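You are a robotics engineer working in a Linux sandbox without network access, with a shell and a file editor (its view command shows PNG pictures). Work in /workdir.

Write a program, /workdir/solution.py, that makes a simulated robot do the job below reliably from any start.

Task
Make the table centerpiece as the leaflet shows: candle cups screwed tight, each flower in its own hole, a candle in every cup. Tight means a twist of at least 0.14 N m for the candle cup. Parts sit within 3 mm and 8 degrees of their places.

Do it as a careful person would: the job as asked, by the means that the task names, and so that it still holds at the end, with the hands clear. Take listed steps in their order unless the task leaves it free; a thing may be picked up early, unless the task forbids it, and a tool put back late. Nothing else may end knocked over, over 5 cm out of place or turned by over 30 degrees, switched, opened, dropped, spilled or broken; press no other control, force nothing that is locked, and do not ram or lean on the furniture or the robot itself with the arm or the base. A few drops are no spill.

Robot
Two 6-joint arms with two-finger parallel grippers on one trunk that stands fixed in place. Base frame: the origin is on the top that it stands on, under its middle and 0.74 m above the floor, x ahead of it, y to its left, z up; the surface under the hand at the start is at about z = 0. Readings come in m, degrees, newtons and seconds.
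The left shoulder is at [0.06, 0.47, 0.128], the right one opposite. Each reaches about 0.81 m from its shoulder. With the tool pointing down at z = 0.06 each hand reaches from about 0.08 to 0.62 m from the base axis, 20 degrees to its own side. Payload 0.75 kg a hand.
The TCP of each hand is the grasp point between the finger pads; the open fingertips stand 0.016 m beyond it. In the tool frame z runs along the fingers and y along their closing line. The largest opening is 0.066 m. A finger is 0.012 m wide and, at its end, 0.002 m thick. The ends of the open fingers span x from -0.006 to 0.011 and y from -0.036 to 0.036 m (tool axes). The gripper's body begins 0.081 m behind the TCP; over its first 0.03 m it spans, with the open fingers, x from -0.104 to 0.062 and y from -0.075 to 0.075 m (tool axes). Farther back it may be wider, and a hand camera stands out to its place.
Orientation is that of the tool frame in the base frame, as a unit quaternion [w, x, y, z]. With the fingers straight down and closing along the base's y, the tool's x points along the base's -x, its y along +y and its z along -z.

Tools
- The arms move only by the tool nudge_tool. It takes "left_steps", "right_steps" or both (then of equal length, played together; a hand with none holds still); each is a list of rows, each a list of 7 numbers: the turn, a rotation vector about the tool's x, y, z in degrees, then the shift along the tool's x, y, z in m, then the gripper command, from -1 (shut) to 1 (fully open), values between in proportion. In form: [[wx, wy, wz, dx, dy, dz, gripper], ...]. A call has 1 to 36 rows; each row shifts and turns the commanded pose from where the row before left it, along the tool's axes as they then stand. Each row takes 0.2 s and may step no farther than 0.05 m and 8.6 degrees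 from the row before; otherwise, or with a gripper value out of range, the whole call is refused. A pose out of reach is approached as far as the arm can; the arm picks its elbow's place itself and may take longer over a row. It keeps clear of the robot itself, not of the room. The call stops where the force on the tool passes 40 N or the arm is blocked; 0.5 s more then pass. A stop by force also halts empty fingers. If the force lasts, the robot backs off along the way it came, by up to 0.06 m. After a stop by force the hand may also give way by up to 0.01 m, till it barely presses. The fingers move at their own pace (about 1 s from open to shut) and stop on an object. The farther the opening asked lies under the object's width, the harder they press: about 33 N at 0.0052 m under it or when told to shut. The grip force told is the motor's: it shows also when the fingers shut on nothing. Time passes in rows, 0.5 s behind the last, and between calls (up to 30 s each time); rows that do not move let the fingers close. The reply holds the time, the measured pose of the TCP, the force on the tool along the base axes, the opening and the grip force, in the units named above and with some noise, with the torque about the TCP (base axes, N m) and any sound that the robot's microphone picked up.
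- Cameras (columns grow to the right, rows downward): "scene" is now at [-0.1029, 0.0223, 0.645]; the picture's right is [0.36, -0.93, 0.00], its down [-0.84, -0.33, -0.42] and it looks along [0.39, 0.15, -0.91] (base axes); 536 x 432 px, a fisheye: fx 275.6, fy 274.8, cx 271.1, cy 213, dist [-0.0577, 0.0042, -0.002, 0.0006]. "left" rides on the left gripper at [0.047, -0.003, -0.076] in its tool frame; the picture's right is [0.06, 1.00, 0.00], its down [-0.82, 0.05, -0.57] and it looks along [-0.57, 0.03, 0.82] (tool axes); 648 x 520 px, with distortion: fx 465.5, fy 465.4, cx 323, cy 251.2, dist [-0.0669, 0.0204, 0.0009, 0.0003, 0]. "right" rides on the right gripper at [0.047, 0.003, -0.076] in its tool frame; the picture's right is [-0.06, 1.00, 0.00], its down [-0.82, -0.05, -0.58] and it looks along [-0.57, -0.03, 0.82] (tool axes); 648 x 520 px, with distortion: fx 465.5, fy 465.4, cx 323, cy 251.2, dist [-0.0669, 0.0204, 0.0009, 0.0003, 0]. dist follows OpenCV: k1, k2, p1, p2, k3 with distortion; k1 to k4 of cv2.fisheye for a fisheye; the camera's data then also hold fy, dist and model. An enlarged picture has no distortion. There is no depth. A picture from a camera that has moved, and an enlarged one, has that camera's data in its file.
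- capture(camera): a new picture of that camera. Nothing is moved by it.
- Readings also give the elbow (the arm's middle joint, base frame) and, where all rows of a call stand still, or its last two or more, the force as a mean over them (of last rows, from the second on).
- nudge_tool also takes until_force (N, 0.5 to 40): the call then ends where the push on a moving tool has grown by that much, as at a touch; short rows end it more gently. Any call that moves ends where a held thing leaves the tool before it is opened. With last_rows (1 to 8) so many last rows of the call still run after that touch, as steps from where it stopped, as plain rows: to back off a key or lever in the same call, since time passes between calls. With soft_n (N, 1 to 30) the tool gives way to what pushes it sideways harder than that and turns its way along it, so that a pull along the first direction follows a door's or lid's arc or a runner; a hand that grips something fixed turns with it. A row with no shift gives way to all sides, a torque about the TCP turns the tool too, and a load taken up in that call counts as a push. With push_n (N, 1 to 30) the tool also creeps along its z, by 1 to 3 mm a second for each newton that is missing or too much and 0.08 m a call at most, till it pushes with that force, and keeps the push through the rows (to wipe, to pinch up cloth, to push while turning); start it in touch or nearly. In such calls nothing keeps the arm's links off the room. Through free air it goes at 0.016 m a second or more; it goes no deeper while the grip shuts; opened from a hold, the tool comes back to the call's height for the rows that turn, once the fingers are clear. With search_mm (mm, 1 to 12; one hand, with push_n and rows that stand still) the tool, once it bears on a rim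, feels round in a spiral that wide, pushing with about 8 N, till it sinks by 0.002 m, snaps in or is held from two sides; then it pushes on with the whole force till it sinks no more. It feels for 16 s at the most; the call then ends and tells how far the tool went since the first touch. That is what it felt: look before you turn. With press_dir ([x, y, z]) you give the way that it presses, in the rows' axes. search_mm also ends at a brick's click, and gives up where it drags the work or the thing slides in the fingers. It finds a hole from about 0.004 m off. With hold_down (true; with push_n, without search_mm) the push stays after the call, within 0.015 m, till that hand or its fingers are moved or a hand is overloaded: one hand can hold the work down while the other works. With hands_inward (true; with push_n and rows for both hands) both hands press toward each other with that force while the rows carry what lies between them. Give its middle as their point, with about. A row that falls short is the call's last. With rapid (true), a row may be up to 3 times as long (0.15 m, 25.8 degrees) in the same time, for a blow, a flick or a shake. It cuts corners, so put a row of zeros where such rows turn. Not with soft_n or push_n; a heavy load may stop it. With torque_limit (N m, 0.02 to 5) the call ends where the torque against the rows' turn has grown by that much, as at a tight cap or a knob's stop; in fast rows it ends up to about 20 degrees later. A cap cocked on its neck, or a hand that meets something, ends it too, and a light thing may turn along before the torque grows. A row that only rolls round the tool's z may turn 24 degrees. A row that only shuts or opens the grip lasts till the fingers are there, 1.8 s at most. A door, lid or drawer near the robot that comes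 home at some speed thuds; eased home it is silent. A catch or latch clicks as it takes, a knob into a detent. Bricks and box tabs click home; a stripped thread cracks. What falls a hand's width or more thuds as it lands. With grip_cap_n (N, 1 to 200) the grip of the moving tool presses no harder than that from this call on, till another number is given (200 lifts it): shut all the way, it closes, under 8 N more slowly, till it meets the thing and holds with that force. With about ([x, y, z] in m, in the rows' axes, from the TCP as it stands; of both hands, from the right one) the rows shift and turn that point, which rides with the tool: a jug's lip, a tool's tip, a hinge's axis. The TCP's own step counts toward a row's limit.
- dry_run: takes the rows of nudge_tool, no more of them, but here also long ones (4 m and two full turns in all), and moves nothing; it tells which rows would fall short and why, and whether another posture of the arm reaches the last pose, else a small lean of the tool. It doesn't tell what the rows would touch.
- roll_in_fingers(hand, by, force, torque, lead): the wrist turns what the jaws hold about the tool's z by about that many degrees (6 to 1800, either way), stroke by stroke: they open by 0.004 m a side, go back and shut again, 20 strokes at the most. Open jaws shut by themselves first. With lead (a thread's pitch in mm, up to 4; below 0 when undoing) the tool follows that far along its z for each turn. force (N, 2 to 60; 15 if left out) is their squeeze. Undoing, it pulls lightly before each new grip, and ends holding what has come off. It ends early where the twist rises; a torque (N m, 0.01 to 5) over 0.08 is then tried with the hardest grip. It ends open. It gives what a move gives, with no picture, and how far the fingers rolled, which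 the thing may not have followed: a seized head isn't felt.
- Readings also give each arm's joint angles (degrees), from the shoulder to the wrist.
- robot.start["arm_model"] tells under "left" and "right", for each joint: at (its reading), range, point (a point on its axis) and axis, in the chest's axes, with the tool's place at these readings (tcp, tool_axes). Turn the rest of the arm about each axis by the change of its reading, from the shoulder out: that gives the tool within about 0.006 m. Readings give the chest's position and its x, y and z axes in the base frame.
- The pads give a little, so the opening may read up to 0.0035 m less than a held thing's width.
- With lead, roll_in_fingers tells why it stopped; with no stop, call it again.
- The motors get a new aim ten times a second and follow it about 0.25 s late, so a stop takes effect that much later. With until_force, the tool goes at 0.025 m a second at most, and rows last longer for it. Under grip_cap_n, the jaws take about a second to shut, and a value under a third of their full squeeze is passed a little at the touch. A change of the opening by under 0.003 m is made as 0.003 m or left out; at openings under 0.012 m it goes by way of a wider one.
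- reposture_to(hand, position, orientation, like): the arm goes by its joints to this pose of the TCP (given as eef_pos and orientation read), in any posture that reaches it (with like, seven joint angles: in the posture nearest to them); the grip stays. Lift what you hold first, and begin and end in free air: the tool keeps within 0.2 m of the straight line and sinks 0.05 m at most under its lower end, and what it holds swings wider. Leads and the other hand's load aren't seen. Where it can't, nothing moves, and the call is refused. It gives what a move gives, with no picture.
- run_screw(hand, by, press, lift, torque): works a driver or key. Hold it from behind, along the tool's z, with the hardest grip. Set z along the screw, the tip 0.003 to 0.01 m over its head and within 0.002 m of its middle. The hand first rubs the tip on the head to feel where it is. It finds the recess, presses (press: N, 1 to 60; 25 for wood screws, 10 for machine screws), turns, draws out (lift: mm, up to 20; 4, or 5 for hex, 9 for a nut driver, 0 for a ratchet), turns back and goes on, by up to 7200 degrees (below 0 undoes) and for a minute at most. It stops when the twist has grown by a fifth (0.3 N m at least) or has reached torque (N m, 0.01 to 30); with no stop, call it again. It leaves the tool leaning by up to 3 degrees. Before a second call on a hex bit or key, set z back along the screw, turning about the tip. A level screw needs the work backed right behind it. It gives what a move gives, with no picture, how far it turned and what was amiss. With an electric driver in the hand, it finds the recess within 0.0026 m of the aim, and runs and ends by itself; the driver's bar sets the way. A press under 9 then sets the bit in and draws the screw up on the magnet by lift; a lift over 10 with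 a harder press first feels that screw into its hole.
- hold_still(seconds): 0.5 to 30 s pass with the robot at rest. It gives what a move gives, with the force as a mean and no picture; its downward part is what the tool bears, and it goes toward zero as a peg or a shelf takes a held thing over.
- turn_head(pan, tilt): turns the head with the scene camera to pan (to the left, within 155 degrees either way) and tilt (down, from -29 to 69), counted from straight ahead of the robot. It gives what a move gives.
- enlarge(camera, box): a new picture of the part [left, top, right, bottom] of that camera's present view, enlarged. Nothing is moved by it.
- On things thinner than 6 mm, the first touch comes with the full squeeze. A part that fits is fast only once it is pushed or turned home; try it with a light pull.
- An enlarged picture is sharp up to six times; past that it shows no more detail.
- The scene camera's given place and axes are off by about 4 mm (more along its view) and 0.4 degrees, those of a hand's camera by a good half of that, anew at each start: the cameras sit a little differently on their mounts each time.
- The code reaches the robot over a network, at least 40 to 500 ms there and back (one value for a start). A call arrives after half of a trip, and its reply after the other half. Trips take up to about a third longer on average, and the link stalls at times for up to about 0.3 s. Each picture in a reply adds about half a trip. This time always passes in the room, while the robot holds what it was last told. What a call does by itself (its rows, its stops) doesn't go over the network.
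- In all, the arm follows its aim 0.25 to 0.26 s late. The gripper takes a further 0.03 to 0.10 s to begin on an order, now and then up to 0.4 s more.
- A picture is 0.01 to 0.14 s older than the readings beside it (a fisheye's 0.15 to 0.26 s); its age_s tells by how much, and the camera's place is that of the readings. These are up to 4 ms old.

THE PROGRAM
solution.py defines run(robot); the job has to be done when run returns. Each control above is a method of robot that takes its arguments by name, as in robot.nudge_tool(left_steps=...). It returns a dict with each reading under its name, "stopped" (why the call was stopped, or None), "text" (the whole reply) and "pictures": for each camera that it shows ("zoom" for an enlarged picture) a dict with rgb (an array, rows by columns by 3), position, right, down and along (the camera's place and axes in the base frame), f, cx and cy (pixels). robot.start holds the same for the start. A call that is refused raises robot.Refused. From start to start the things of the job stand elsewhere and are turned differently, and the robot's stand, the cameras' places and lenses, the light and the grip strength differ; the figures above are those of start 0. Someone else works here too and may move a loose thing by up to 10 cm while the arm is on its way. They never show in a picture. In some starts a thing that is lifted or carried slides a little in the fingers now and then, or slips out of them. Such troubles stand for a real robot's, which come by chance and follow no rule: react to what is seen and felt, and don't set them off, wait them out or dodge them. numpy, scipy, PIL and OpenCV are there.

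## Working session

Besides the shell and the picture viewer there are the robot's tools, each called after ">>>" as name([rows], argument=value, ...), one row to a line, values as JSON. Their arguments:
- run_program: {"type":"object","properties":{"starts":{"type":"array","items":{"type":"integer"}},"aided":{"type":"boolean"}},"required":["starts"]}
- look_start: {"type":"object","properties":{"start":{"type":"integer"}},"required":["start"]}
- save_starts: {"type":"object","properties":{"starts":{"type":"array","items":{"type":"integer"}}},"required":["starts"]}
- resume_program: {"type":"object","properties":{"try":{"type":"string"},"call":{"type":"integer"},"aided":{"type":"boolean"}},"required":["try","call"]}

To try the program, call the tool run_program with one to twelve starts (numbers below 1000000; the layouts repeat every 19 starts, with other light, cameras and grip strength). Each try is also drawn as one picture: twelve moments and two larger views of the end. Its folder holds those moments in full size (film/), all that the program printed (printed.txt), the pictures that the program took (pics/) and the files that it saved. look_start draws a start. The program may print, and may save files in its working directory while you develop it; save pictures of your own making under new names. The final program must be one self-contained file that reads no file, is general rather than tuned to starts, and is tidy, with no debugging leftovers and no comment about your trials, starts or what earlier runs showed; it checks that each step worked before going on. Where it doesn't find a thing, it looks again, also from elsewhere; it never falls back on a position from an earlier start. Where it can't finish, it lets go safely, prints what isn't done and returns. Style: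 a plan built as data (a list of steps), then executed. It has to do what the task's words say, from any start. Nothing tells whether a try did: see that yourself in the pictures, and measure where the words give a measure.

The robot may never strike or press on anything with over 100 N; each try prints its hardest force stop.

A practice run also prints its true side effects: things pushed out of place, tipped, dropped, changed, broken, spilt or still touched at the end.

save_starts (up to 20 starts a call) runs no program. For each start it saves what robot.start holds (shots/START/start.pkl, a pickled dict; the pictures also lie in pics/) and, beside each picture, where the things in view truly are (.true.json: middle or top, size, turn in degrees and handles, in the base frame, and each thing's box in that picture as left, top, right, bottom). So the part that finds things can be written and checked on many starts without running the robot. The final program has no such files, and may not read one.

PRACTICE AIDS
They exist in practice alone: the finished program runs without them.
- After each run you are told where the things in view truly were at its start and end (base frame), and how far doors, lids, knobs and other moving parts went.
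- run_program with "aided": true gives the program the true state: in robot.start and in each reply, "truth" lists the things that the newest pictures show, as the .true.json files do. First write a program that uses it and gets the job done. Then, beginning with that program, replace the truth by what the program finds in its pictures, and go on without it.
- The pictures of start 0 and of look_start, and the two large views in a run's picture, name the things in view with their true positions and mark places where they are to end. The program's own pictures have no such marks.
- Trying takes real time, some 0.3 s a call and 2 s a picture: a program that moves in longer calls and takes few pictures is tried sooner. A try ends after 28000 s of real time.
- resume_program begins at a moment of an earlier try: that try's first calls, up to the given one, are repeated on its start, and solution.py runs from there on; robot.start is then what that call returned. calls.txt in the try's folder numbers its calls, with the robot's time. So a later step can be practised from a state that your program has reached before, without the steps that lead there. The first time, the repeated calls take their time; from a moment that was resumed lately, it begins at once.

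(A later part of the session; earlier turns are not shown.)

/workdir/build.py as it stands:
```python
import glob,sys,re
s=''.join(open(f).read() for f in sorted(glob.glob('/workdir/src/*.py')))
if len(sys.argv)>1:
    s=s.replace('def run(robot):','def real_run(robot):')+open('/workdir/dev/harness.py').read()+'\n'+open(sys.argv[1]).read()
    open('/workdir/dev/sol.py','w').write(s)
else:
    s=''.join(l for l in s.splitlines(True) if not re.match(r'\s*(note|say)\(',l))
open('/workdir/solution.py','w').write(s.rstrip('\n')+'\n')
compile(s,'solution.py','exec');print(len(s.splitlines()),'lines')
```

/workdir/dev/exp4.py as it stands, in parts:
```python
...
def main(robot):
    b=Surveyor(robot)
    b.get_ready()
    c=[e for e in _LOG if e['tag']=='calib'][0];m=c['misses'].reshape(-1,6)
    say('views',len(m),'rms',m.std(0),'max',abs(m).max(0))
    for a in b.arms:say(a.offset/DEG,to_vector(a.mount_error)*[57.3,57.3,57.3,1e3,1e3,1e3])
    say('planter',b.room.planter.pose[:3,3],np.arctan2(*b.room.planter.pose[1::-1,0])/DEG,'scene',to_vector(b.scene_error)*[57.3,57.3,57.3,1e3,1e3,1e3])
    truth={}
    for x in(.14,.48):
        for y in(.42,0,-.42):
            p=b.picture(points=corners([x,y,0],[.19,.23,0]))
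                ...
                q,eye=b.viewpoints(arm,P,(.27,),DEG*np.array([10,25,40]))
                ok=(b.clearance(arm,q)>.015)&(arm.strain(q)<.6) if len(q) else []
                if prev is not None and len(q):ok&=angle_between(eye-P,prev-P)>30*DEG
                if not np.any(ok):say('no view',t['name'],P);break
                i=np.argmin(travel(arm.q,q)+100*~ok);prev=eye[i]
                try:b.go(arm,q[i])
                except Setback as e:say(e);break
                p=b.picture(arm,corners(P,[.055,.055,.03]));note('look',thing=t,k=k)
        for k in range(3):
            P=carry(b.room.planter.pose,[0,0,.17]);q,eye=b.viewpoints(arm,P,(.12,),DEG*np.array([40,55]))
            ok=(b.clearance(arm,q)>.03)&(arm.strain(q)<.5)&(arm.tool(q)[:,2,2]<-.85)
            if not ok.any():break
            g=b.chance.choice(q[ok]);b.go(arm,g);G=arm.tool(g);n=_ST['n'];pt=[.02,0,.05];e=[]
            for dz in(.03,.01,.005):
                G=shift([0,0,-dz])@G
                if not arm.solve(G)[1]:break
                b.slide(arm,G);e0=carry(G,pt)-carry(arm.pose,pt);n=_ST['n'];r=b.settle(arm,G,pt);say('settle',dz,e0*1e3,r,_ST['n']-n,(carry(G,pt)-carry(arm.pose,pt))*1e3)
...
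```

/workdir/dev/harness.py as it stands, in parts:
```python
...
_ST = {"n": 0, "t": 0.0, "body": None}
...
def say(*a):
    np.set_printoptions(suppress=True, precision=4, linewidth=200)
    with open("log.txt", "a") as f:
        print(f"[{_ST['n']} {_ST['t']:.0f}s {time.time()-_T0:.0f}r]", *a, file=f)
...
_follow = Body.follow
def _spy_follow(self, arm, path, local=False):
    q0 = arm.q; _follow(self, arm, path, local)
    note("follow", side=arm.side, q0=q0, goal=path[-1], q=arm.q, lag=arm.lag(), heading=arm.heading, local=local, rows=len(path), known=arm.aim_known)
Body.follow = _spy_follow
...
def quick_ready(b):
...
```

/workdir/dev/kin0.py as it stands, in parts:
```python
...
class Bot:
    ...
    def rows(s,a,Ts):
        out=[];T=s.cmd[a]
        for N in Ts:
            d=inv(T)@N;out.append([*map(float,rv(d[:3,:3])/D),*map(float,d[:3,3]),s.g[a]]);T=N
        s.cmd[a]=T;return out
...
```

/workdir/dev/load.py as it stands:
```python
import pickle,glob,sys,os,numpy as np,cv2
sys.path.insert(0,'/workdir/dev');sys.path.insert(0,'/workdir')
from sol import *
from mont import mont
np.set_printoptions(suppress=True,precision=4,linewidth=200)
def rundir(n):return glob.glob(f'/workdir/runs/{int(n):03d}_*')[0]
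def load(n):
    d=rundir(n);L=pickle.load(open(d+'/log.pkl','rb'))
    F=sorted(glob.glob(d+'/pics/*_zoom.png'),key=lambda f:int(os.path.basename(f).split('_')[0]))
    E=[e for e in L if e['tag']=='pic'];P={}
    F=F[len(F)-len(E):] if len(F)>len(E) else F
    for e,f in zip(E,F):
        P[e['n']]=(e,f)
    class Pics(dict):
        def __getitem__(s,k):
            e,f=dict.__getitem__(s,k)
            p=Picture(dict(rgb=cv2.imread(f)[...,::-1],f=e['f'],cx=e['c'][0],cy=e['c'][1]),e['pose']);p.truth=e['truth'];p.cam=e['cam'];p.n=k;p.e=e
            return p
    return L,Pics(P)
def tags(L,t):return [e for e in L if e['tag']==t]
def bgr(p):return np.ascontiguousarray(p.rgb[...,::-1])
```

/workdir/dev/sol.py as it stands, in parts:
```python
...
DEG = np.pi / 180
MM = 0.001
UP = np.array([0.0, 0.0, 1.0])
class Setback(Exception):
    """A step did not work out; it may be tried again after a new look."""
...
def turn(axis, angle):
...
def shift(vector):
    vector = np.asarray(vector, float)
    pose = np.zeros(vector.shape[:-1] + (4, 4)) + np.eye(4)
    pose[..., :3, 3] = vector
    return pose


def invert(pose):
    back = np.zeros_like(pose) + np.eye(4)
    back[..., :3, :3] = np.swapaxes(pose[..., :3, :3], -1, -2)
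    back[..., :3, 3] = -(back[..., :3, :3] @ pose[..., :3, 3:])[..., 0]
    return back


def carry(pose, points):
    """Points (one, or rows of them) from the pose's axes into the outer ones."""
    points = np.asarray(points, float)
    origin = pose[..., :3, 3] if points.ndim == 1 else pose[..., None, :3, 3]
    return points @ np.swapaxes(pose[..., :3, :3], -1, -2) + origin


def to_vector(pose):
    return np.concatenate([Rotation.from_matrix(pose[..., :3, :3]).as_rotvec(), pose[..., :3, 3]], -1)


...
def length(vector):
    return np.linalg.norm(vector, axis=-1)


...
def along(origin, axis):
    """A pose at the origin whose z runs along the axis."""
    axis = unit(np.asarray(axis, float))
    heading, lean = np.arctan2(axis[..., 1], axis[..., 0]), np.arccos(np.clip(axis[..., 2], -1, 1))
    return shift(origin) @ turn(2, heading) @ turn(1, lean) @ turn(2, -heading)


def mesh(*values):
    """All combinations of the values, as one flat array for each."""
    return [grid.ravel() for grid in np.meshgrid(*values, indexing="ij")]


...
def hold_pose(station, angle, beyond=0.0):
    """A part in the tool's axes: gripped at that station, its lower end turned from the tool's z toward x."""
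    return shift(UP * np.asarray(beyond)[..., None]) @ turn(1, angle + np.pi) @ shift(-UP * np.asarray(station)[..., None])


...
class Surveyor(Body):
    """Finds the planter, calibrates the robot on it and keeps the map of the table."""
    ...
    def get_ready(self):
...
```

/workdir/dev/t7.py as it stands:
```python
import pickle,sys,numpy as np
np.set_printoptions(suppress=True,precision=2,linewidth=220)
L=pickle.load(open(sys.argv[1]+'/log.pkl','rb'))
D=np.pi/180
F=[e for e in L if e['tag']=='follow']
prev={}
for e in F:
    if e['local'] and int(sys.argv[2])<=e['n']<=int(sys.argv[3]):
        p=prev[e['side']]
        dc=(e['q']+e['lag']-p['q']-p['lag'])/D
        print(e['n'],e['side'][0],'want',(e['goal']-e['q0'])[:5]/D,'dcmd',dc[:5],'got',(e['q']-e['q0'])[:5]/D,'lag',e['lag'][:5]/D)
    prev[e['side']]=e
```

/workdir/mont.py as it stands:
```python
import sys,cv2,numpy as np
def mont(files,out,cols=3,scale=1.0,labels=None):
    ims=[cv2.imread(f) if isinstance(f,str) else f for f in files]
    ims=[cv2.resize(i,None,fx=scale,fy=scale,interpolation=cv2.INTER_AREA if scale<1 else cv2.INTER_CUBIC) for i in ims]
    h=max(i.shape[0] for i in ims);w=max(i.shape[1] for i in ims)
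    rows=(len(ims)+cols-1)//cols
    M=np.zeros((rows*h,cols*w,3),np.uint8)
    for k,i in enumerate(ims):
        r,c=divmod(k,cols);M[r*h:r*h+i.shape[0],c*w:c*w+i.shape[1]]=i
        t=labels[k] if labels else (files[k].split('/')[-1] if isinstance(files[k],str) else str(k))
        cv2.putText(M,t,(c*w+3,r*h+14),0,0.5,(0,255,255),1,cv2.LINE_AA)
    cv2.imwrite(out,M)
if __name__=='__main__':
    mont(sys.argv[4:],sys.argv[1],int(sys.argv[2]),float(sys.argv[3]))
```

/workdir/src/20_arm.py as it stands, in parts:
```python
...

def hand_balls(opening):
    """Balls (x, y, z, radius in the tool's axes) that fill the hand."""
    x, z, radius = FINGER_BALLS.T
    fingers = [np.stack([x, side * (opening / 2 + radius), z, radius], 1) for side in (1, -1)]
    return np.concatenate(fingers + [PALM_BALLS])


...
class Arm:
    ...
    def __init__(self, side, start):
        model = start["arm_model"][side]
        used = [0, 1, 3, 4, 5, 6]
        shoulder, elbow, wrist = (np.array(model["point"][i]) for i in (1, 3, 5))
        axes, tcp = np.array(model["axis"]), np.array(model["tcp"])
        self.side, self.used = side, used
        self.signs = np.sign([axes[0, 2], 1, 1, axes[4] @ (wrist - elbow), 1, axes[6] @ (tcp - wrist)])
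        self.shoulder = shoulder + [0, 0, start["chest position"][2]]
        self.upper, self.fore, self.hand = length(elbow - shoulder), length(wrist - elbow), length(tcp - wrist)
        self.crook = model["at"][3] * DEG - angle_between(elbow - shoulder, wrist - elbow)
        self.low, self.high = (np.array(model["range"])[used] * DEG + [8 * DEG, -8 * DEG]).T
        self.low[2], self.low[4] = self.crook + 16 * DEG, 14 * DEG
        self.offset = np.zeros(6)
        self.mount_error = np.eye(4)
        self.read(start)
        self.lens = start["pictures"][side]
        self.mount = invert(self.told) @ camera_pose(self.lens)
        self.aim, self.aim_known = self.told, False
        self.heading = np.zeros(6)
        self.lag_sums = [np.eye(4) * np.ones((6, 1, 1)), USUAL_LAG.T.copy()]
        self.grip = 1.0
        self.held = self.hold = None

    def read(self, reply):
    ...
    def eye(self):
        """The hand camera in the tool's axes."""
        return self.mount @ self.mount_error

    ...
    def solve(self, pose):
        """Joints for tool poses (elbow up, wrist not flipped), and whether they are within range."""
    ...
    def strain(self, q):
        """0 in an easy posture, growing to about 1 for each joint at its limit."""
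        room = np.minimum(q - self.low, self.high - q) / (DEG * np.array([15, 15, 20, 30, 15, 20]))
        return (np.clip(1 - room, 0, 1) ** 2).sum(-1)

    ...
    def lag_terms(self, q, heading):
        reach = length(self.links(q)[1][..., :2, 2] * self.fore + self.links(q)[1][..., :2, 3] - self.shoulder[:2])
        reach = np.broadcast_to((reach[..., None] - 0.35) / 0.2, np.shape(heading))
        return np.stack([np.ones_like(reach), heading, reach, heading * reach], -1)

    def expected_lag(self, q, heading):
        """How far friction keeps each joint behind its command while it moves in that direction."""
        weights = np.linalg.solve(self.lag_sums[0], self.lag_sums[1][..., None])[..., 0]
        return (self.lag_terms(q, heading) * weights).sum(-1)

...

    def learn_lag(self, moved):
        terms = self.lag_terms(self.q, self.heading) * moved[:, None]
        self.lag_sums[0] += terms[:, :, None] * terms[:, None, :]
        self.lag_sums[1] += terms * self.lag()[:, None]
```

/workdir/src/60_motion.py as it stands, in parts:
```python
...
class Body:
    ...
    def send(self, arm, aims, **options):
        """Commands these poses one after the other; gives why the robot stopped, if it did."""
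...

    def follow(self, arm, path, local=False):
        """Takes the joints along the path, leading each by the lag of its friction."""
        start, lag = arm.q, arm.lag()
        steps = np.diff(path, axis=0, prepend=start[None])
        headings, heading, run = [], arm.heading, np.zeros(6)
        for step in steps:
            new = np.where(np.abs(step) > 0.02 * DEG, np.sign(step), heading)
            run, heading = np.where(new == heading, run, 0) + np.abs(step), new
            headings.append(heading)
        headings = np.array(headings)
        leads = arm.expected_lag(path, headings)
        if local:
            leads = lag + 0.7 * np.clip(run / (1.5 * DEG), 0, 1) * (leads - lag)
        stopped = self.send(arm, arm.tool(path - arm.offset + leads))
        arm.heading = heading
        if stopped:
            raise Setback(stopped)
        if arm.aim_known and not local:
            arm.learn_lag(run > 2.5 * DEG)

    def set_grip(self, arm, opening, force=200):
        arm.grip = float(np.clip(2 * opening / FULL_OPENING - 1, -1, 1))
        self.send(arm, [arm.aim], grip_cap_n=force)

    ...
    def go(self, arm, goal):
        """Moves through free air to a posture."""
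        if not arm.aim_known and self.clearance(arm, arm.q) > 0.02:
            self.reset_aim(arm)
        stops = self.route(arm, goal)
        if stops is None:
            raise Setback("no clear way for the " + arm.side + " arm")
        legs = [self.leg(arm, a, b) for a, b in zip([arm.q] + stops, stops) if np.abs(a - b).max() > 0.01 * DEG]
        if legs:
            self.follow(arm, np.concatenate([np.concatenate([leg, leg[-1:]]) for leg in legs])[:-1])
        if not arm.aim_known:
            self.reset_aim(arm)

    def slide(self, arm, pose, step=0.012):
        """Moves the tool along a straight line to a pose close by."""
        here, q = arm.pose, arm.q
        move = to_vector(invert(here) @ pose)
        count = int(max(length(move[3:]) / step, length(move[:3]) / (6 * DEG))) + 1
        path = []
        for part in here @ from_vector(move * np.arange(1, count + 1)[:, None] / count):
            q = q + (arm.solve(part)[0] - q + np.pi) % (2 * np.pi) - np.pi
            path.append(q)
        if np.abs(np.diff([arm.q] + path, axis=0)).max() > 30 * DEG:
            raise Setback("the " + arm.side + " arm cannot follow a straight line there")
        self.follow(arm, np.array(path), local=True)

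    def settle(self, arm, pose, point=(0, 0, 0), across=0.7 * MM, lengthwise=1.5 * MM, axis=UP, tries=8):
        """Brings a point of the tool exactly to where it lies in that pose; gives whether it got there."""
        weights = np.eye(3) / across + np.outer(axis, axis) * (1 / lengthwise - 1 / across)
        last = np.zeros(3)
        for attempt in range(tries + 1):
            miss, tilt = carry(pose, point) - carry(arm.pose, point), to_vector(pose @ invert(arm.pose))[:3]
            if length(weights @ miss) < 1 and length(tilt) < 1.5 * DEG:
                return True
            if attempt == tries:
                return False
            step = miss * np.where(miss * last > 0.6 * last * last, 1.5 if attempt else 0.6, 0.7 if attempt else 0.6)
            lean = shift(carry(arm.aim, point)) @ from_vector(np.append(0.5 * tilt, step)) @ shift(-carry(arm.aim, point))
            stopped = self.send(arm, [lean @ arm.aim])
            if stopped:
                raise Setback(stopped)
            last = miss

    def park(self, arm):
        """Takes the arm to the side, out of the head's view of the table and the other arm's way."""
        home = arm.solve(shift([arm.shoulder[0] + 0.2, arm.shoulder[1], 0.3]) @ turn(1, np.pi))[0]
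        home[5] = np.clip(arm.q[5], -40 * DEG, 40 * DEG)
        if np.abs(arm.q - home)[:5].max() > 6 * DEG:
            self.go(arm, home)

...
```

```bash
cd /workdir && cat > lg.sh <<'E'
#!/bin/bash
cat /workdir/runs/$(printf %03d $1)_*/log.txt | sed 's/  */ /g' | grep -v -E '^ ?(left_|right_elbow|right_joint|chest|head pan|right_orient|right joints)'
E
chmod +x lg.sh; ./lg.sh 14
```

```text
[6 9s 6r] clear 0.02299996223879476 [ 31.917 19.1101 101.6262 0. 59.2639 -58.083 ]
[9 14s 10r] hover {'name': 'candle cup', 'centre': [0.41, -0.252, 0.02], 'size': [0.042, 0.042, 0.04], 'yaw': -90.0, 'tilt': 0, 'foot_top_z': [0.0, 0.04]}
[10 15s 11r] pre pos [ 410.8585 -250.1831 64.2127] aimdz 1.2 roll -58.3 w 0.0501 F [1.3 1.1 2. ] T [-0.12 0.13 -0.04] ff 0.0
[18 22s 15r] False
[19 23s 16r] at pos [ 410.4607 -250.8833 41.2569] aimdz 0.0 roll -58.0 w 0.0501 F [1. 0.4 2.2] T [-0.07 0.11 0.02] ff 0.1
[21 25s 17r] True 2
[21 25s 17r] settled pos [ 409.8866 -251.6979 38.068 ] aimdz 1.7 roll -58.0 w 0.0501 F [1.9 1.6 2.3] T [-0.08 0.1 0.01] ff 0.0
[22 27s 19r] shut pos [ 409.9043 -252.5036 36.871 ] aimdz 2.9 roll -58.3 w 0.0285 F [0.78 0.76 3.01] T [-0.14 0.12 0.01] ff 12.6
[23 29s 21r] lifted pos [ 409.2103 -252.2595 113.1949] aimdz 21.3 roll -58.1 w 0.0285 F [-0.6 -1.1 -4.7] T [ 0.11 -0.09 0. ] ff 13.2
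[24 29s 22r] held {'name': 'candle cup', 'centre': [0.412, -0.252, 0.097], 'size': [0.042, 0.042, 0.04], 'yaw': -89.0, 'tilt': 1, 'foot_top_z': [0.076, 0.117]}
[24 29s 22r] stud [ 0.3574 -0.1305 0.045 ]
[24 29s 22r] [ 48.7872 22.1726 87.2396 0.0001 70.5879 -101.2128]
[34 40s 35r] False 8
[34 40s 35r] above pos [ 355.4601 -132.4265 92.9418] aimdz 20.7 roll -101.3 w 0.0285 F [ 2.7 2.9 -3.3] T [ 0.08 -0.08 -0.02] ff 12.7
[35 40s 36r] above {'name': 'candle cup', 'centre': [0.356, -0.133, 0.076], 'size': [0.042, 0.042, 0.04], 'yaw': -29.0, 'tilt': 0, 'foot_top_z': [0.056, 0.097]}
[36 41s 36r] down pos [ 355.251 -132.4221 93.1395] aimdz 19.0 roll -101.3 w 0.0285 F [ 0.1 1.2 -2.2] T [ 0.04 -0.14 -0.01] ff 12.3
[37 42s 37r] down pos [ 355.3516 -132.3227 93.4396] aimdz 17.2 roll -101.3 w 0.0285 F [-1.7 -2.1 -3.9] T [ 0.02 -0.06 -0.01] ff 12.5
[38 43s 38r] down pos [ 355.9565 -131.9316 93.837 ] aimdz 15.3 roll -101.4 w 0.0285 F [-3.7 -3.2 -3. ] T [-0.1 0.04 -0.01] ff 12.7
[39 44s 39r] down pos [ 356.1687 -131.3416 94.531 ] aimdz 13.1 roll -101.3 w 0.0285 F [-3.5 -3.6 -1.8] T [-0.17 0.07 -0.02] ff 13.0
[40 44s 40r] down pos [ 356.5695 -131.159 94.8154] aimdz 11.3 roll -101.2 w 0.0285 F [-3.5 -3.9 -2.8] T [-0.05 0.12 -0.01] ff 12.4
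[41 45s 40r] down pos [ 357.284 -130.3727 94.8067] aimdz 9.8 roll -101.2 w 0.0285 F [-2.8 -4.3 -2.4] T [-0.09 0.14 0. ] ff 12.7
[42 46s 41r] down pos [ 357.8043 -129.5893 95.1004] aimdz 8.0 roll -101.2 w 0.0285 F [-2.2 -3.9 -1.1] T [-0.11 0.16 0. ] ff 12.2
[43 47s 42r] down pos [ 358.5312 -128.6216 95.1753] aimdz 6.4 roll -101.1 w 0.0285 F [ 0.4 -0.8 0.6] T [-0.06 0.1 0.01] ff 12.3
[44 48s 42r] down pos [ 359.258 -127.8407 95.1768] aimdz 4.9 roll -101.2 w 0.0285 F [2. 1.6 0.2] T [-0.06 0.12 -0.02] ff 13.1
[45 48s 43r] down pos [ 358.3554 -128.5349 92.574 ] aimdz 6.0 roll -101.1 w 0.0285 F [2.6 1.8 1.6] T [-0.11 0.16 0.02] ff 12.6
[46 49s 44r] down pos [ 358.4783 -128.4494 92.0678] aimdz 5.0 roll -101.1 w 0.0285 F [4.2 4.8 9.8] T [-0.15 0.17 -0.02] ff 12.3
[47 50s 45r] down pos [ 358.602 -128.8773 91.9534] aimdz 3.6 roll -101.2 w 0.0288 F [3.9 4.7 9.6] T [-0.16 0.17 0. ] ff 13.6
[48 50s 46r] down {'name': 'candle cup', 'centre': [0.36, -0.13, 0.076], 'size': [0.042, 0.042, 0.04], 'yaw': -29.0, 'tilt': 1, 'foot_top_z': [0.056, 0.097]}
[49 89s 77r] time: 89.0
right_eef_pos: [0.3658, -0.1333, 0.0884]
right_force: [2.6, 3.7, 0.3]
right_mean force: [3.48, 4.2, 0.91]
right_ft_torque: [-0.11, 0.1, 0.02]
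right_gripper_width: 0.0657
right_finger_force: 0.0
fingers rolled: 360.0
strokes: 3
[49 89s 77r] rolled pos [ 361.7086 -133.4701 89.8243] aimdz 5.9 roll 77.7 w 0.0657 F [3.48 4.2 0.91] T [-0.11 0.1 0.02] ff 0.0
[50 89s 78r] rolled {'name': 'candle cup', 'centre': [0.36, -0.132, 0.069], 'size': [0.042, 0.042, 0.04], 'yaw': -29.0, 'tilt': 0, 'foot_top_z': [0.049, 0.089]}
[51 184s 144r] STOPPED the grip shut on nothing
[51 184s 144r] ht_orientation: [0.018, -0.407, 0.913, -0.01]
right_force: [-1.2, -1.3, -0.8]
right_mean force: [-0.61, -1.23, -0.14]
right_ft_torque: [0.15, -0.02, 0.01]
right_gripper_width: 0.0
right_finger_force: 25.6
fingers rolled: 417.0
strokes: 3
stopped: the grip shut on nothing
[51 184s 144r] rolled pos [ 334.5308 -120.7491 104.6762] aimdz -9.0 roll 4.5 w 0.0 F [-0.61 -1.23 -0.14] T [ 0.15 -0.02 0.01] ff 25.6
[52 184s 145r] rolled {'name': 'candle cup', 'centre': [0.36, -0.132, 0.068], 'size': [0.042, 0.042, 0.04], 'yaw': -101.0, 'tilt': 0, 'foot_top_z': [0.048, 0.088]}
[53 186s 146r] STOPPED the jaws are shut, and hold nothing
[53 186s 146r] tation: [0.018, -0.407, 0.913, -0.01]
right_force: [-0.5, -1.7, 0.7]
right_mean force: [-0.65, -0.93, -0.08]
right_ft_torque: [0.08, -0.04, 0.01]
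right_gripper_width: 0.0
right_finger_force: 25.5
fingers rolled: 0.0
strokes: 0
stopped: the jaws are shut, and hold nothing
[53 186s 146r] rolled pos [ 334.5308 -120.8491 104.5762] aimdz -8.9 roll 4.5 w 0.0 F [-0.65 -0.93 -0.08] T [ 0.08 -0.04 0.01] ff 25.5
[54 186s 147r] rolled {'name': 'candle cup', 'centre': [0.36, -0.132, 0.068], 'size': [0.042, 0.042, 0.04], 'yaw': -101.0, 'tilt': 0, 'foot_top_z': [0.048, 0.088]}
[55 189s 148r] STOPPED the jaws are shut, and hold nothing
[55 189s 148r] tion: [0.018, -0.407, 0.913, -0.011]
right_force: [-0.9, -1.2, -0.4]
right_mean force: [-0.61, -0.98, -0.04]
right_ft_torque: [0.09, -0.04, 0.03]
right_gripper_width: 0.0
right_finger_force: 24.8
fingers rolled: 0.0
strokes: 0
stopped: the jaws are shut, and hold nothing
[55 189s 148r] rolled pos [ 334.4297 -120.9465 104.3734] aimdz -8.7 roll 4.5 w 0.0 F [-0.61 -0.98 -0.04] T [ 0.09 -0.04 0.03] ff 24.8
[56 189s 149r] rolled {'name': 'candle cup', 'centre': [0.36, -0.132, 0.068], 'size': [0.042, 0.042, 0.04], 'yaw': -101.0, 'tilt': 0, 'foot_top_z': [0.048, 0.088]}
[60 193s 152r] end {'name': 'candle cup', 'centre': [0.36, -0.133, 0.068], 'size': [0.042, 0.042, 0.04], 'yaw': -96.0, 'tilt': 0, 'foot_top_z': [0.048, 0.088]}
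[60 193s 152r] end
```

```bash
cd /workdir && cat > dev/t8.py <<'E'
import sys;sys.path.insert(0,'/workdir/dev')
from load import *
np.set_printoptions(precision=2)
L,P=load(sys.argv[1]);side=sys.argv[2];a,b=int(sys.argv[3]),int(sys.argv[4])
for e in tags(L,'call'):
    if a<=e['n']<=b and side+'_eef_pos' in e['r']:
        r=e['r'];rows=np.array(e['k'].get(side+'_steps',[[0]*7]))
        print(e['n'],e['name'][:6],len(rows),'cmd',rows[:,:3].sum(0),rows[:,3:6].sum(0)*1e3,'pos',np.array(r[side+'_eef_pos'])*1e3,np.array(r[side+'_joint angles'])[[0,1,3,4,5,6]],'F',r[side+'_force'],r[side+'_gripper_width'])
for e in tags(L,'follow'):
    if a<=e['n']<=b and e['side']==side:print(e['n'],'want',(e['goal']-e['q0'])/DEG,'err',(e['q']-e['goal'])/DEG,'lag',e['lag']/DEG)
E
python3 dev/t8.py 14 right 7 35
```

```text
7 nudge_ 17 cmd [  -1.82   -2.99 -126.68] [-238.24  163.36  186.75] pos [ 415.1 -251.3  107.6] [ 32.7  14.1  94.9  -2.4  70.3 -57.5] F [-5.0, -2.8, -0.6] 0.066
8 nudge_ 1 cmd [0. 0. 0.] [0. 0. 0.] pos [ 416.1 -249.3  107. ] [ 32.9  14.3  94.6  -2.5  70.2 -57.6] F [-4.8, -2.9, -1.0] 0.0501
10 nudge_ 4 cmd [-0.79  0.8  -0.46] [ 4.15  6.16 49.41] pos [ 414.9 -251.1   63. ] [ 32.8  17.2  99.4  -2.8  62.6 -57.8] F [1.3, 1.1, 2.0] 0.0501
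11 nudge_ 1 cmd [-0.15  0.15  0.11] [1.07 0.56 0.14] pos [ 414.8 -251.7   62.1] [ 32.8  17.3  99.5  -2.8  62.5 -57.8] F [0.8, 0.4, 1.2] 0.0501
12 nudge_ 1 cmd [-0.11  0.1   0.03] [ 1.82  1.19 -0.46] pos [ 412.9 -253.9   59.9] [ 32.7  17.3 100.   -2.8  62.5 -57.9] F [2.1, 1.8, 1.1] 0.0501
13 nudge_ 1 cmd [0.05 0.03 0.12] [-0.49 -0.98 -4.3 ] pos [ 411.4 -255.6   59.8] [ 32.7  17.3 100.   -3.   63.  -57.9] F [-2.9, -1.5, -0.4] 0.0501
14 nudge_ 1 cmd [ 0.3  -0.28  0.18] [-3.62 -4.33 -4.45] pos [ 415.  -253.4   66.9] [ 32.7  17.3  98.5  -3.   64.4 -57.9] F [-4.7, -3.1, -1.6] 0.0501
15 nudge_ 1 cmd [ 0.23 -0.19  0.12] [-0.35  0.71  2.85] pos [ 416.6 -251.7   66.8] [ 32.7  17.3  98.5  -2.9  63.8 -57.6] F [0.1, -0.3, 2.3] 0.0501
16 nudge_ 1 cmd [-0.05 -0.01 -0.06] [0.65 4.04 5.86] pos [ 414.5 -252.2   61.4] [ 32.8  17.3  99.6  -2.9  62.5 -57.3] F [2.4, 1.6, 1.5] 0.0501
17 nudge_ 1 cmd [-0.1   0.01 -0.17] [ 0.52  0.29 -0.98] pos [ 413.  -252.5   60.1] [ 32.8  17.3  99.9  -2.9  62.4 -57.5] F [3.1, 1.0, 0.2] 0.0501
18 nudge_ 1 cmd [ 0.02 -0.02 -0.01] [ 0.42 -0.89 -3.99] pos [ 412.2 -253.    60. ] [ 32.8  17.3  99.9  -2.8  62.6 -57.6] F [-0.7, 0.3, -0.9] 0.0501
19 nudge_ 2 cmd [-0.37  0.02 -0.19] [-0.15  0.86 29.42] pos [ 414.3 -251.6   40. ] [ 32.8  19.3 101.1  -2.8  59.1 -57.6] F [1.0, 0.4, 2.2] 0.0501
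20 nudge_ 1 cmd [-0.05 -0.01  0.04] [0.63 0.35 1.36] pos [ 413.8 -252.    37.9] [ 32.8  19.4 101.4  -2.8  58.7 -57.6] F [1.5, 0.4, 1.7] 0.0501
21 nudge_ 1 cmd [-0.05 -0.02  0.03] [1.04 0.02 0.14] pos [ 413.7 -252.4   36.8] [ 32.8  19.5 101.5  -2.8  58.6 -57.6] F [1.9, 1.6, 2.3] 0.0501
22 nudge_ 1 cmd [0. 0. 0.] [0. 0. 0.] pos [ 413.7 -253.2   35.6] [ 32.6  19.6 101.7  -2.8  58.3 -57.8] F [0.6, 0.9, 7.3] 0.0285
23 nudge_ 7 cmd [ 1.65 -0.44  0.71] [  0.71  -8.16 -94.63] pos [ 413.7 -253.7  112. ] [ 32.7  14.   94.   -2.7  72.4 -57.8] F [-0.6, -1.1, -4.7] 0.0285
25 nudge_ 9 cmd [  0.01   0.96 -60.21] [-132.81  -11.51  -22.19] pos [ 363.  -132.1  142.1] [  49.5   19.6   79.8   -3.3   80.3 -100.8] F [-4.3, -5.5, -2.8] 0.0285
26 nudge_ 8 cmd [-0.19 -0.68 -0.41] [-5.53  1.56 48.64] pos [ 361.3 -128.7   98.3] [  49.8   21.9   84.8   -3.    73.1 -100.9] F [1.1, 1.8, 1.4] 0.0285
27 nudge_ 1 cmd [ 0.2  -0.06  0.24] [ 0.61  0.69 -0.2 ] pos [ 360.8 -128.7   94.9] [  49.8   21.9   85.5   -3.    72.2 -100.9] F [1.4, 1.9, 0.7] 0.0285
28 nudge_ 1 cmd [ 0.09 -0.04  0.21] [ 2.33  1.25 -5.56] pos [ 361.  -130.5   94.7] [  49.7   21.9   85.5   -2.9   72.5 -101.1] F [1.2, 2.5, -0.8] 0.0285
29 nudge_ 1 cmd [ 0.2  -0.01  0.22] [ 1.08 -0.77 -5.87] pos [ 360.5 -133.    96.3] [  49.3   21.9   85.2   -2.5   73.7 -101.1] F [-1.9, -3.2, -3.3] 0.0285
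30 nudge_ 1 cmd [0.58 0.32 0.02] [ 0.13 -5.1  -1.47] pos [ 362.5 -130.2   99.8] [  49.4   21.9   84.5   -2.6   73.7 -101. ] F [-2.7, -3.9, -2.4] 0.0285
31 nudge_ 1 cmd [0.25 0.17 0.01] [-0.49  0.32  0.82] pos [ 362.7 -129.5  100.9] [  49.4   21.9   84.3   -2.6   73.7 -101. ] F [-3.1, -3.6, -2.6] 0.0285
32 nudge_ 1 cmd [ 0.2   0.18 -0.04] [-1.03  1.21  3.38] pos [ 364.5 -127.2  100.2] [  49.6   21.9   84.4   -2.9   72.8 -100.6] F [3.3, 3.4, 0.4] 0.0285
33 nudge_ 1 cmd [-0.14 -0.04 -0.07] [-1.83  6.36  1.99] pos [ 360.  -132.    91.2] [  49.6   21.8   86.4   -2.9   71.8 -100.6] F [5.0, 6.6, 0.7] 0.0285
34 nudge_ 1 cmd [ 0.23 -0.02 -0.08] [ 0.69 -1.82 -5.13] pos [ 359.7 -132.2   91.6] [  49.6   21.7   86.5   -2.9   71.7 -100.9] F [2.7, 2.9, -3.3] 0.0285
7 want [ 31.84  42.12  -8.09   0.63 -34.36 -92.58] err [-0.03  0.16 -0.2   0.47 -0.2   0.13] lag [ 0.35 -0.12 -1.03 -0.09 -0.23 -0.29]
10 want [-0.17  2.81  4.95 -0.37 -7.39 -0.12] err [ 0.1   0.03 -0.09  0.11 -0.34 -0.19] lag [ 0.02 -0.15 -0.02 -0.18  0.05 -0.09]
19 want [-0.16  2.12  1.52  0.07 -3.91 -0.21] err [ 0.13 -0.09 -0.35 -0.08  0.38  0.08] lag [-0.14 -0.18  0.28  0.17 -0.51 -0.28]
23 want [ 0.12 -6.23 -7.8  -0.17 14.04  0.18] err [-0.02  0.72  0.13  0.11  0.   -0.07] lag [-0.09 -2.27 -0.96 -0.14  0.32 -0.07]
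25 want [ 16.89   5.52 -14.27  -0.11   7.91 -43.06] err [-0.05  0.06  0.04 -0.44  0.12  0.05] lag [ 0.35 -0.09 -1.24 -0.05  0.32 -0.26]
26 want [ 0.05  1.89  5.57  0.44 -7.68 -0.05] err [ 0.25  0.44 -0.62 -0.22  0.56 -0.14] lag [ 0.1  -0.49  0.36  0.26 -0.7  -0.11]
```

```bash
cd /workdir
python3 - <<'E'
s=open('src/60_motion.py').read()
a=s.index('    def settle(');b=s.index('    def park(')
s=s[:a]+'''    def settle(self, arm, pose, point=(0, 0, 0), across=0.9 * MM, lengthwise=1.5 * MM, axis=UP, tries=8):
        """Brings a point of the tool exactly to where it lies in that pose; gives whether it got there."""
        weights = np.eye(3) / across + np.outer(axis, axis) * (1 / lengthwise - 1 / across)
        for attempt in range(tries + 1):
            miss, tilt = carry(pose, point) - carry(arm.pose, point), to_vector(pose @ invert(arm.pose))[:3]
            if length(weights @ miss) < 1 and length(tilt) < 2.2 * DEG:
                return True
            if attempt < tries:
                self.follow(arm, (arm.q + arm.fine_step(point, weights, miss, tilt))[None])
        return False

'''+s[b:]
a=s.index('    def follow(');b=s.index('    def set_grip(')
s=s[:a]+'''    def follow(self, arm, path, far=False):
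        """Takes the joints along the path, leading each by the lag of its friction."""
        steps = np.diff(path, axis=0, prepend=arm.q[None])
        leads, lead, heading, run = [], arm.lag(), np.zeros(6), np.zeros(6)
        for q, step in zip(path, steps):
            new = np.where(np.abs(step) > 0.01 * DEG, np.sign(step), heading)
            run, heading = np.where(new == heading, run, 0) + np.abs(step), new
            edge = arm.expected_lag(q, heading * (1 if far else SURE_PLAY))
            lead = np.where((heading * (edge - lead) > 0) | (run > 4 * DEG), edge, lead)
            leads.append(lead)
        aims = arm.tool(path - arm.offset + np.array(leads))
        stopped = self.send(arm, aims if len(aims) == 1 else [*aims, aims[-1], aims[-1]])
        if stopped:
            raise Setback(stopped)
        if arm.aim_known and far:
            arm.learn_lag(heading, run > 2.5 * DEG)

'''+s[b:]
s=s.replace("for leg in legs])[:-1])","for leg in legs])[:-1], far=True)").replace("np.array(path), local=True)","np.array(path))")
open('src/60_motion.py','w').write(s)
s=open('src/20_arm.py').read()
s=s.replace("        self.heading = np.zeros(6)\n","")
s=s.replace('''    def learn_lag(self, moved):
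        terms = self.lag_terms(self.q, self.heading) * moved[:, None]''','''    def learn_lag(self, heading, moved):
        terms = self.lag_terms(self.q, heading) * moved[:, None]''')
s=s.replace('''        self.lag_sums[1] += terms * self.lag()[:, None]
''','''        self.lag_sums[1] += terms * self.lag()[:, None]

    def fine_step(self, point, weights, miss, tilt):
        """The joint step that best removes a small miss. Joints that stick and slip rest where they can."""
        q, lag = self.q, self.lag()
        tool, nudged = self.tool(q), self.tool(q + 1e-4 * np.eye(6))
        effect = np.concatenate([weights @ (carry(nudged, point) - carry(tool, point)).T,
                                 to_vector(nudged @ invert(tool))[:, :3].T / (2.2 * DEG)]) / 1e-4
        wanted = np.concatenate([weights @ miss, tilt / (2.2 * DEG)])
        moving = np.stack(mesh(*[(0, 1)] * 6), 1)
        parts = effect * moving[:, None, :]
        turned = np.swapaxes(parts, 1, 2)
        steps = np.linalg.solve(turned @ parts + np.eye(6) / (5 * DEG) ** 2, (turned @ wanted)[..., None])[..., 0]
        play = np.maximum(np.sign(steps) * (self.expected_lag(q, np.sign(steps) * SURE_PLAY) - lag), 0)
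        doubt = (SLIP * moving + 0.15 * play) * length(effect.T)
        return steps[np.argmin(length(steps @ effect.T - wanted) ** 2 + 0.5 * length(doubt) ** 2)]
''')
s=s.replace('''

def hand_balls''','''SURE_PLAY = np.array([0.45, 0.9, 0.8, 0.3, 0.6, 0.4])  # the share of that lag that a short step has to take up
SLIP = DEG * np.array([0.06, 0.12, 0.2, 0.1, 0.15, 0.1])  # how far a short step may go wrong


def hand_balls''',1)
open('src/20_arm.py','w').write(s)
s=open('dev/harness.py').read()
s=s.replace("path, local=False):","path, far=False):").replace("_follow(self, arm, path, local)","_follow(self, arm, path, far)").replace("heading=arm.heading, local=local","local=not far")
open('dev/harness.py','w').write(s)
E
cat > dev/exp7.py <<'E'
LIMIT=600
def main(robot):
    b=Surveyor(robot);quick_ready(b);room=b.room;room.unknown=room.unknown[1:]
    rng=np.random.default_rng(1)
    for arm in b.arms:
        sg=1 if arm.side=='left' else -1
        for k in range(7):
            P=carry(room.planter.pose,[0,0,.09])+[rng.uniform(-.06,.06),sg*rng.uniform(-.03,.2),0]
            G=along(P,UP)@turn(2,rng.uniform(0,6.3,40))@invert(hold_pose(.056,25*DEG));q,ok=arm.solve(G);ok&=arm.solve(shift(UP*.06)@G)[1]&(arm.strain(q)<.5)
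            if not ok.any():continue
            G=G[ok][0];pt=carry(hold_pose(.056,25*DEG),[0,0,0])
            b.go(arm,arm.solve(shift(UP*.05)@G)[0]);o=[]
            for dz in(.012,.004,0):
                T=shift(UP*dz)@G;b.slide(arm,T);e0=(carry(arm.pose,pt)-carry(T,pt))*1e3;n=_ST['n']
                r=b.settle(arm,T,pt,*((1.5*MM,3*MM) if dz>.01 else ()));o+=[np.round(e0,1),r,_ST['n']-n]
            say(*o)
        b.park(arm)
E
python3 build.py dev/exp7.py
```

```text
924 lines
```

>>> run_program(starts=[2], aided=true)

```text
start 2: the program ran to its end; ended at 180 s after 152 calls; force stops 0; side effects: none; picture: runs/015_start2/film.png
truly, at the start (base frame, m): moss planter middle [0.36, -0.03, 0.028], turned -90.0 degrees; rose pick middle [0.227, 0.1, 0.013], turned 157.0 degrees; marigold pick middle [0.203, -0.169, 0.019], turned 41.0 degrees; hydrangea pick middle [0.222, -0.029, 0.02], turned 38.0 degrees; marigold pick middle [0.483, -0.101, 0.019], turned -73.0 degrees; rose pick middle [0.544, -0.253, 0.013], turned 158.0 degrees; rose pick middle [0.066, 0.167, 0.013], turned 16.0 degrees; hydrangea pick middle [0.386, -0.501, 0.02], turned -116.0 degrees; marigold pick middle [0.309, 0.455, 0.019], turned -30.0 degrees; hydrangea pick middle [0.179, -0.28, 0.02], turned -21.0 degrees; rose pick middle [0.198, -0.488, 0.013], turned 10.0 degrees; taper candle middle [0.49, 0.359, 0.071], turned -100.0 degrees; taper candle middle [0.48, 0.3, 0.071], turned -100.0 degrees; taper candle middle [0.47, 0.24, 0.071], turned -100.0 degrees; candle cup middle [0.41, -0.252, 0.02], turned -90.0 degrees; candle cup middle [0.525, -0.354, 0.02], turned 30.0 degrees
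truly, at the end (base frame, m): moss planter middle [0.36, -0.03, 0.028], turned -90.0 degrees; rose pick middle [0.227, 0.1, 0.013], turned 157.0 degrees; marigold pick middle [0.203, -0.169, 0.019], turned 41.0 degrees; hydrangea pick middle [0.222, -0.029, 0.02], turned 38.0 degrees; marigold pick middle [0.483, -0.101, 0.019], turned -73.0 degrees; rose pick middle [0.544, -0.253, 0.013], turned 158.0 degrees; rose pick middle [0.066, 0.167, 0.013], turned 16.0 degrees; hydrangea pick middle [0.386, -0.501, 0.02], turned -116.0 degrees; marigold pick middle [0.309, 0.455, 0.019], turned -30.0 degrees; hydrangea pick middle [0.179, -0.28, 0.02], turned -21.0 degrees; rose pick middle [0.198, -0.488, 0.013], turned 10.0 degrees; taper candle middle [0.49, 0.359, 0.071], turned -100.0 degrees; taper candle middle [0.48, 0.3, 0.071], turned -100.0 degrees; taper candle middle [0.47, 0.24, 0.071], turned -100.0 degrees; candle cup middle [0.41, -0.252, 0.02], turned -90.0 degrees; candle cup middle [0.525, -0.354, 0.02], turned 30.0 degrees
```

```bash
cd /workdir && ./lg.sh 15
```

```text
[22 26s 16r] [-1.2 -0.3 2.3] True 1 [-0.9 -0.5 -1. ] True 8 [-1.2 0.6 -1.2] True 3
[36 42s 25r] [-1.5 1. -1.1] True 1 [ 0.8 0.6 -0.1] False 8 [-0.4 1.2 -3.4] True 1
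[55 60s 36r] [-1.2 1.4 -1.1] True 1 [0.9 1. 0. ] True 6 [-1.3 1.9 -2.2] False 8
[70 76s 46r] [-1.4 0.9 0.2] True 1 [-1. 0.9 -1.9] False 8 [ 0.1 1.9 -2.4] True 2
[82 89s 55r] [0.1 0.6 1.5] True 0 [-0.9 -0.1 -1.8] True 8 [-0.5 0.5 -0.6] True 0
[95 108s 66r] [-1.3 1. -1.7] True 1 [-0.5 1.6 -2.2] True 6 [-1.7 0.5 -1. ] True 2
[103 123s 76r] [0.4 0.8 1.6] True 0 [ 0.2 -0.6 0.4] True 0 [ 0.1 1. -0.6] True 3
[109 131s 81r] [-1.2 -0.7 -2.3] True 1 [0.6 0.7 1.3] True 1 [ 0.5 -0.1 -0.7] True 0
[115 139s 87r] [ 0.8 -0.9 -1.1] True 0 [ 1. -0.5 0.9] True 2 [ 0.3 -0.4 -0.3] True 0
[130 153s 95r] [ 0.2 -0.2 -0.3] True 0 [ 0.3 1. -0.5] True 3 [ 1.1 0. -0.7] False 8
[135 160s 99r] [ 1.3 -0.9 -0.3] True 1 [-0.2 0.8 0.4] True 0 [-0.7 0.3 -0.3] True 0
[146 171s 106r] [-0.4 0.5 0.2] True 0 [-0.5 0.5 0.3] True 0 [-0.5 -0.2 -2.1] True 7
[151 177s 110r] [-0.6 -0.3 -0.6] True 0 [-0.4 0.4 -0.6] True 0 [-1. 1.3 0.2] True 1
[152 180s 112r] end
```

```bash
cd /workdir && sed -i 's/\[:5\]/[:5]/' dev/t7.py; python3 dev/t7.py runs/015_start2 26 35; python3 dev/t7.py runs/015_start2 47 55;  python3 dev/t7.py runs/015_start2 122 130; python3 dev/t7.py runs/015_start2 139 146
```

```text
26 l want [ 0.06  0.2   0.94 -0.41 -0.97] dcmd [ 0.06  2.18  1.55 -0.56 -1.06] got [ 0.05 -0.02  1.37 -0.12 -1.41] lag [ 0.2  -0.09 -0.09 -0.46  0.17]
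27 l want [ 0.    0.    0.   -0.26  0.  ] dcmd [ 0.   -0.    0.   -0.26 -0.  ] got [ 0.02  0.17  0.06 -0.5  -0.01] lag [ 0.18 -0.26 -0.14 -0.22  0.18]
28 l want [0.07 0.   0.   0.   0.  ] dcmd [ 0.07 -0.    0.    0.   -0.  ] got [-0.04 -0.01  0.02 -0.15  0.04] lag [ 0.28 -0.25 -0.16 -0.07  0.14]
29 l want [ 0.    0.   -0.4   0.42  0.3 ] dcmd [ 0.    0.   -1.1   0.64  0.35] got [ 0.06  0.04 -0.11  0.65  0.22] lag [ 0.22 -0.29 -1.15 -0.07  0.26]
30 l want [ 0.    0.   -0.27 -0.37  0.  ] dcmd [ 0.    0.   -0.27 -0.47  0.  ] got [ 0.03  0.11 -0.57 -0.27  0.2 ] lag [ 0.19 -0.4  -0.85 -0.28  0.07]
31 l want [ 0.    0.    0.   -0.18  0.17] dcmd [-0.    0.   -0.   -0.17  0.28] got [ 0.02 -0.08  0.13 -0.06 -0.2 ] lag [ 0.17 -0.32 -0.98 -0.39  0.55]
32 l want [ 0.    0.    0.   -0.18  0.24] dcmd [-0.    0.   -0.   -0.17  0.24] got [ 0.01  0.18 -0.47 -0.47  1.04] lag [ 0.16 -0.5  -0.51 -0.1  -0.24]
33 l want [ 0.    0.    0.    0.25 -0.29] dcmd [ 0.    0.   -0.    0.49 -0.32] got [ 0.01  0.2  -0.38  0.45  0.02] lag [ 0.15 -0.7  -0.13 -0.06 -0.58]
34 l want [ 0.    0.    0.   -0.21  0.  ] dcmd [ 0.    0.   -0.   -0.32  0.  ] got [-0.01 -0.07  0.15  0.01 -0.66] lag [ 0.16 -0.63 -0.28 -0.39  0.08]
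35 l want [-0.09 -0.31  1.49  0.03 -0.95] dcmd [-0.32 -2.18  2.13  0.58 -1.31] got [-0.1  -0.08  1.63  0.12 -0.81] lag [-0.06 -2.73  0.21  0.07 -0.42]
47 l want [ 0.17 -0.37  1.57 -0.34 -1.53] dcmd [ 0.17 -2.31  2.94 -0.34 -1.89] got [ 0.17 -0.63  2.34 -0.46 -1.72] lag [ 0.23 -2.35 -0.41 -0.12 -0.08]
48 l want [ 0.07 -0.2   0.    0.   -0.54] dcmd [ 0.08 -0.44 -0.   -0.   -0.73] got [ 0.18 -0.44  0.2  -0.25 -0.56] lag [ 0.13 -2.35 -0.62  0.12 -0.25]
49 l want [ 0.   0.   0.   0.  -0.2] dcmd [ 0.    0.   -0.    0.   -0.23] got [ 0.04  0.12 -0.28 -0.06 -0.27] lag [ 0.09 -2.46 -0.34  0.18 -0.2 ]
50 l want [ 0.48  0.    0.   -1.12  0.  ] dcmd [ 0.51  0.   -0.   -1.49  0.  ] got [ 0.32 -0.19  0.31 -1.05  0.  ] lag [ 0.27 -2.27 -0.66 -0.25 -0.2 ]
51 l want [0.   0.   0.   0.33 0.  ] dcmd [-0.    0.   -0.    0.71  0.  ] got [ 0.04  0.04 -0.3   0.24  0.16] lag [ 0.24 -2.31 -0.37  0.22 -0.36]
52 l want [0. 0. 0. 0. 0.] dcmd [ 0.  0.  0. -0.  0.] got [ 0.07 -0.03  0.06  0.09 -0.1 ] lag [ 0.17 -2.28 -0.43  0.13 -0.26]
53 l want [ 0.19  0.    0.   -0.72  0.  ] dcmd [ 0.19  0.   -0.   -1.03  0.01] got [ 0.08 -0.   -0.06 -0.64 -0.14] lag [ 0.27 -2.27 -0.37 -0.27 -0.12]
54 l want [ 0.37  0.    0.   -0.69  0.  ] dcmd [ 0.37  0.   -0.   -0.69  0.  ] got [ 0.32  0.   -0.08 -0.87  0.01] lag [ 0.32 -2.27 -0.29 -0.09 -0.13]
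55 l want [0.12 0.   0.   0.   0.  ] dcmd [ 0.12  0.   -0.   -0.    0.  ] got [ 0.16 -0.07  0.07 -0.14 -0.  ] lag [ 0.28 -2.2  -0.36  0.05 -0.13]
122 r want [ 0.01  0.04  0.58 -0.07 -0.31] dcmd [ 0.35  2.    0.59 -0.35 -0.32] got [-0.02 -0.02  0.78 -0.22 -0.64] lag [ 0.13 -0.51 -0.08  0.03 -0.  ]
123 r want [0.   0.   0.   0.2  0.18] dcmd [-0.   -0.    0.01  0.33  0.22] got [ 0.01 -0.03  0.09 -0.   -0.09] lag [ 0.12 -0.48 -0.16  0.36  0.3 ]
124 r want [0.   0.   0.   0.17 0.19] dcmd [-0.   -0.    0.01  0.17  0.19] got [ 0.    0.01  0.05  0.09 -0.02] lag [ 0.11 -0.49 -0.21  0.44  0.5 ]
125 r want [0.   0.   0.   0.08 0.15] dcmd [ 0.   -0.    0.    0.08  0.15] got [ 0.02  0.05 -0.01 -0.06  0.05] lag [ 0.09 -0.54 -0.2   0.57  0.6 ]
126 r want [-0.34  0.    0.    0.77  0.21] dcmd [-0.5  -0.    0.01  0.76  0.2 ] got [-0.18 -0.04  0.09  0.84  0.43] lag [-0.23 -0.5  -0.29  0.5   0.37]
127 r want [-0.2   0.    0.    0.   -0.29] dcmd [-0.2  -0.    0.   -0.   -0.86] got [-0.27  0.03  0.12  0.23 -0.03] lag [-0.16 -0.53 -0.4   0.27 -0.47]
128 r want [ 0.    0.    0.    0.   -0.33] dcmd [-0.    0.   -0.   -0.   -0.32] got [-0.1   0.13 -0.14  0.06 -0.75] lag [-0.05 -0.66 -0.26  0.21 -0.05]
129 r want [0.   0.   0.   0.11 0.58] dcmd [-0.   -0.    0.    0.11  0.67] got [ 0.02 -0.03  0.09  0.01  0.36] lag [-0.08 -0.63 -0.36  0.3   0.26]
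130 r want [ 0.    0.   -0.25  0.    0.33] dcmd [-0.   -0.   -0.4  -0.    0.33] got [-0.   -0.1   0.2  -0.03  0.16] lag [-0.07 -0.53 -0.96  0.33  0.44]
139 r want [-0.09 -0.04  0.93  0.17 -1.02] dcmd [-0.09 -1.53  0.93  0.18 -1.02] got [-0.1   0.03  1.23  0.27 -1.24] lag [-0.12 -2.02  0.25  0.15 -0.51]
140 r want [ 0.   -0.26  0.    0.    0.  ] dcmd [-0.   -0.26  0.    0.   -0.  ] got [-0.04 -0.13  0.24 -0.02 -0.37] lag [-0.08 -2.15  0.01  0.17 -0.14]
141 r want [ 0.   -0.26  0.    0.11  0.  ] dcmd [-0.   -0.26 -0.    0.11  0.  ] got [ 0.02 -0.05 -0.03 -0.05  0.05] lag [-0.1  -2.36  0.03  0.33 -0.19]
142 r want [ 0.   -0.2   0.    0.12  0.  ] dcmd [ 0.   -0.2   0.    0.12 -0.01] got [-0.02 -0.65  0.17  0.12 -0.18] lag [-0.08 -1.92 -0.14  0.32 -0.02]
143 r want [ 0.    0.    0.56  0.15 -0.7 ] dcmd [ 0.   -0.    0.74  0.14 -0.94] got [ 0.01 -0.02  0.07  0.16 -0.17] lag [-0.09 -1.9   0.53  0.31 -0.8 ]
144 r want [ 0.    0.    0.52  0.   -0.57] dcmd [-0.   -0.    0.53  0.   -0.57] got [-0.03 -0.05  0.9   0.01 -1.02] lag [-0.06 -1.85  0.16  0.3  -0.35]
145 r want [ 0.   -0.15  0.    0.1   0.  ] dcmd [-0.   -0.23  0.    0.1  -0.  ] got [-0.02 -0.02  0.1   0.24  0.01] lag [-0.04 -2.06  0.06  0.16 -0.36]
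146 r want [ 0.  -0.2  0.   0.   0. ] dcmd [-0.   -0.19  0.    0.    0.  ] got [ 0.01 -0.08  0.1   0.08 -0.22] lag [-0.05 -2.17 -0.04  0.08 -0.14]
```

```bash
cd /workdir && python3 - <<'E'
s=open('dev/exp4.py').read()
a=s.index("        for k in range(3):");b=s.index("        b.park(arm)")
s=s[:a]+s[b:]
s=s.replace("b.get_ready()","quick_ready(b)")
open('dev/exp4.py','w').write(s)
E
python3 build.py dev/exp4.py; ls shots/0/pics; python3 mont.py v/a.png 5 0.6 $(for i in $(seq 0 18); do ls shots/$i/pics/*scene.png; done)
```

```text
941 lines
000_left.json
000_left.png
000_left.true.json
000_right.json
000_right.png
000_right.true.json
000_scene.json
000_scene.png
000_scene.true.json
```

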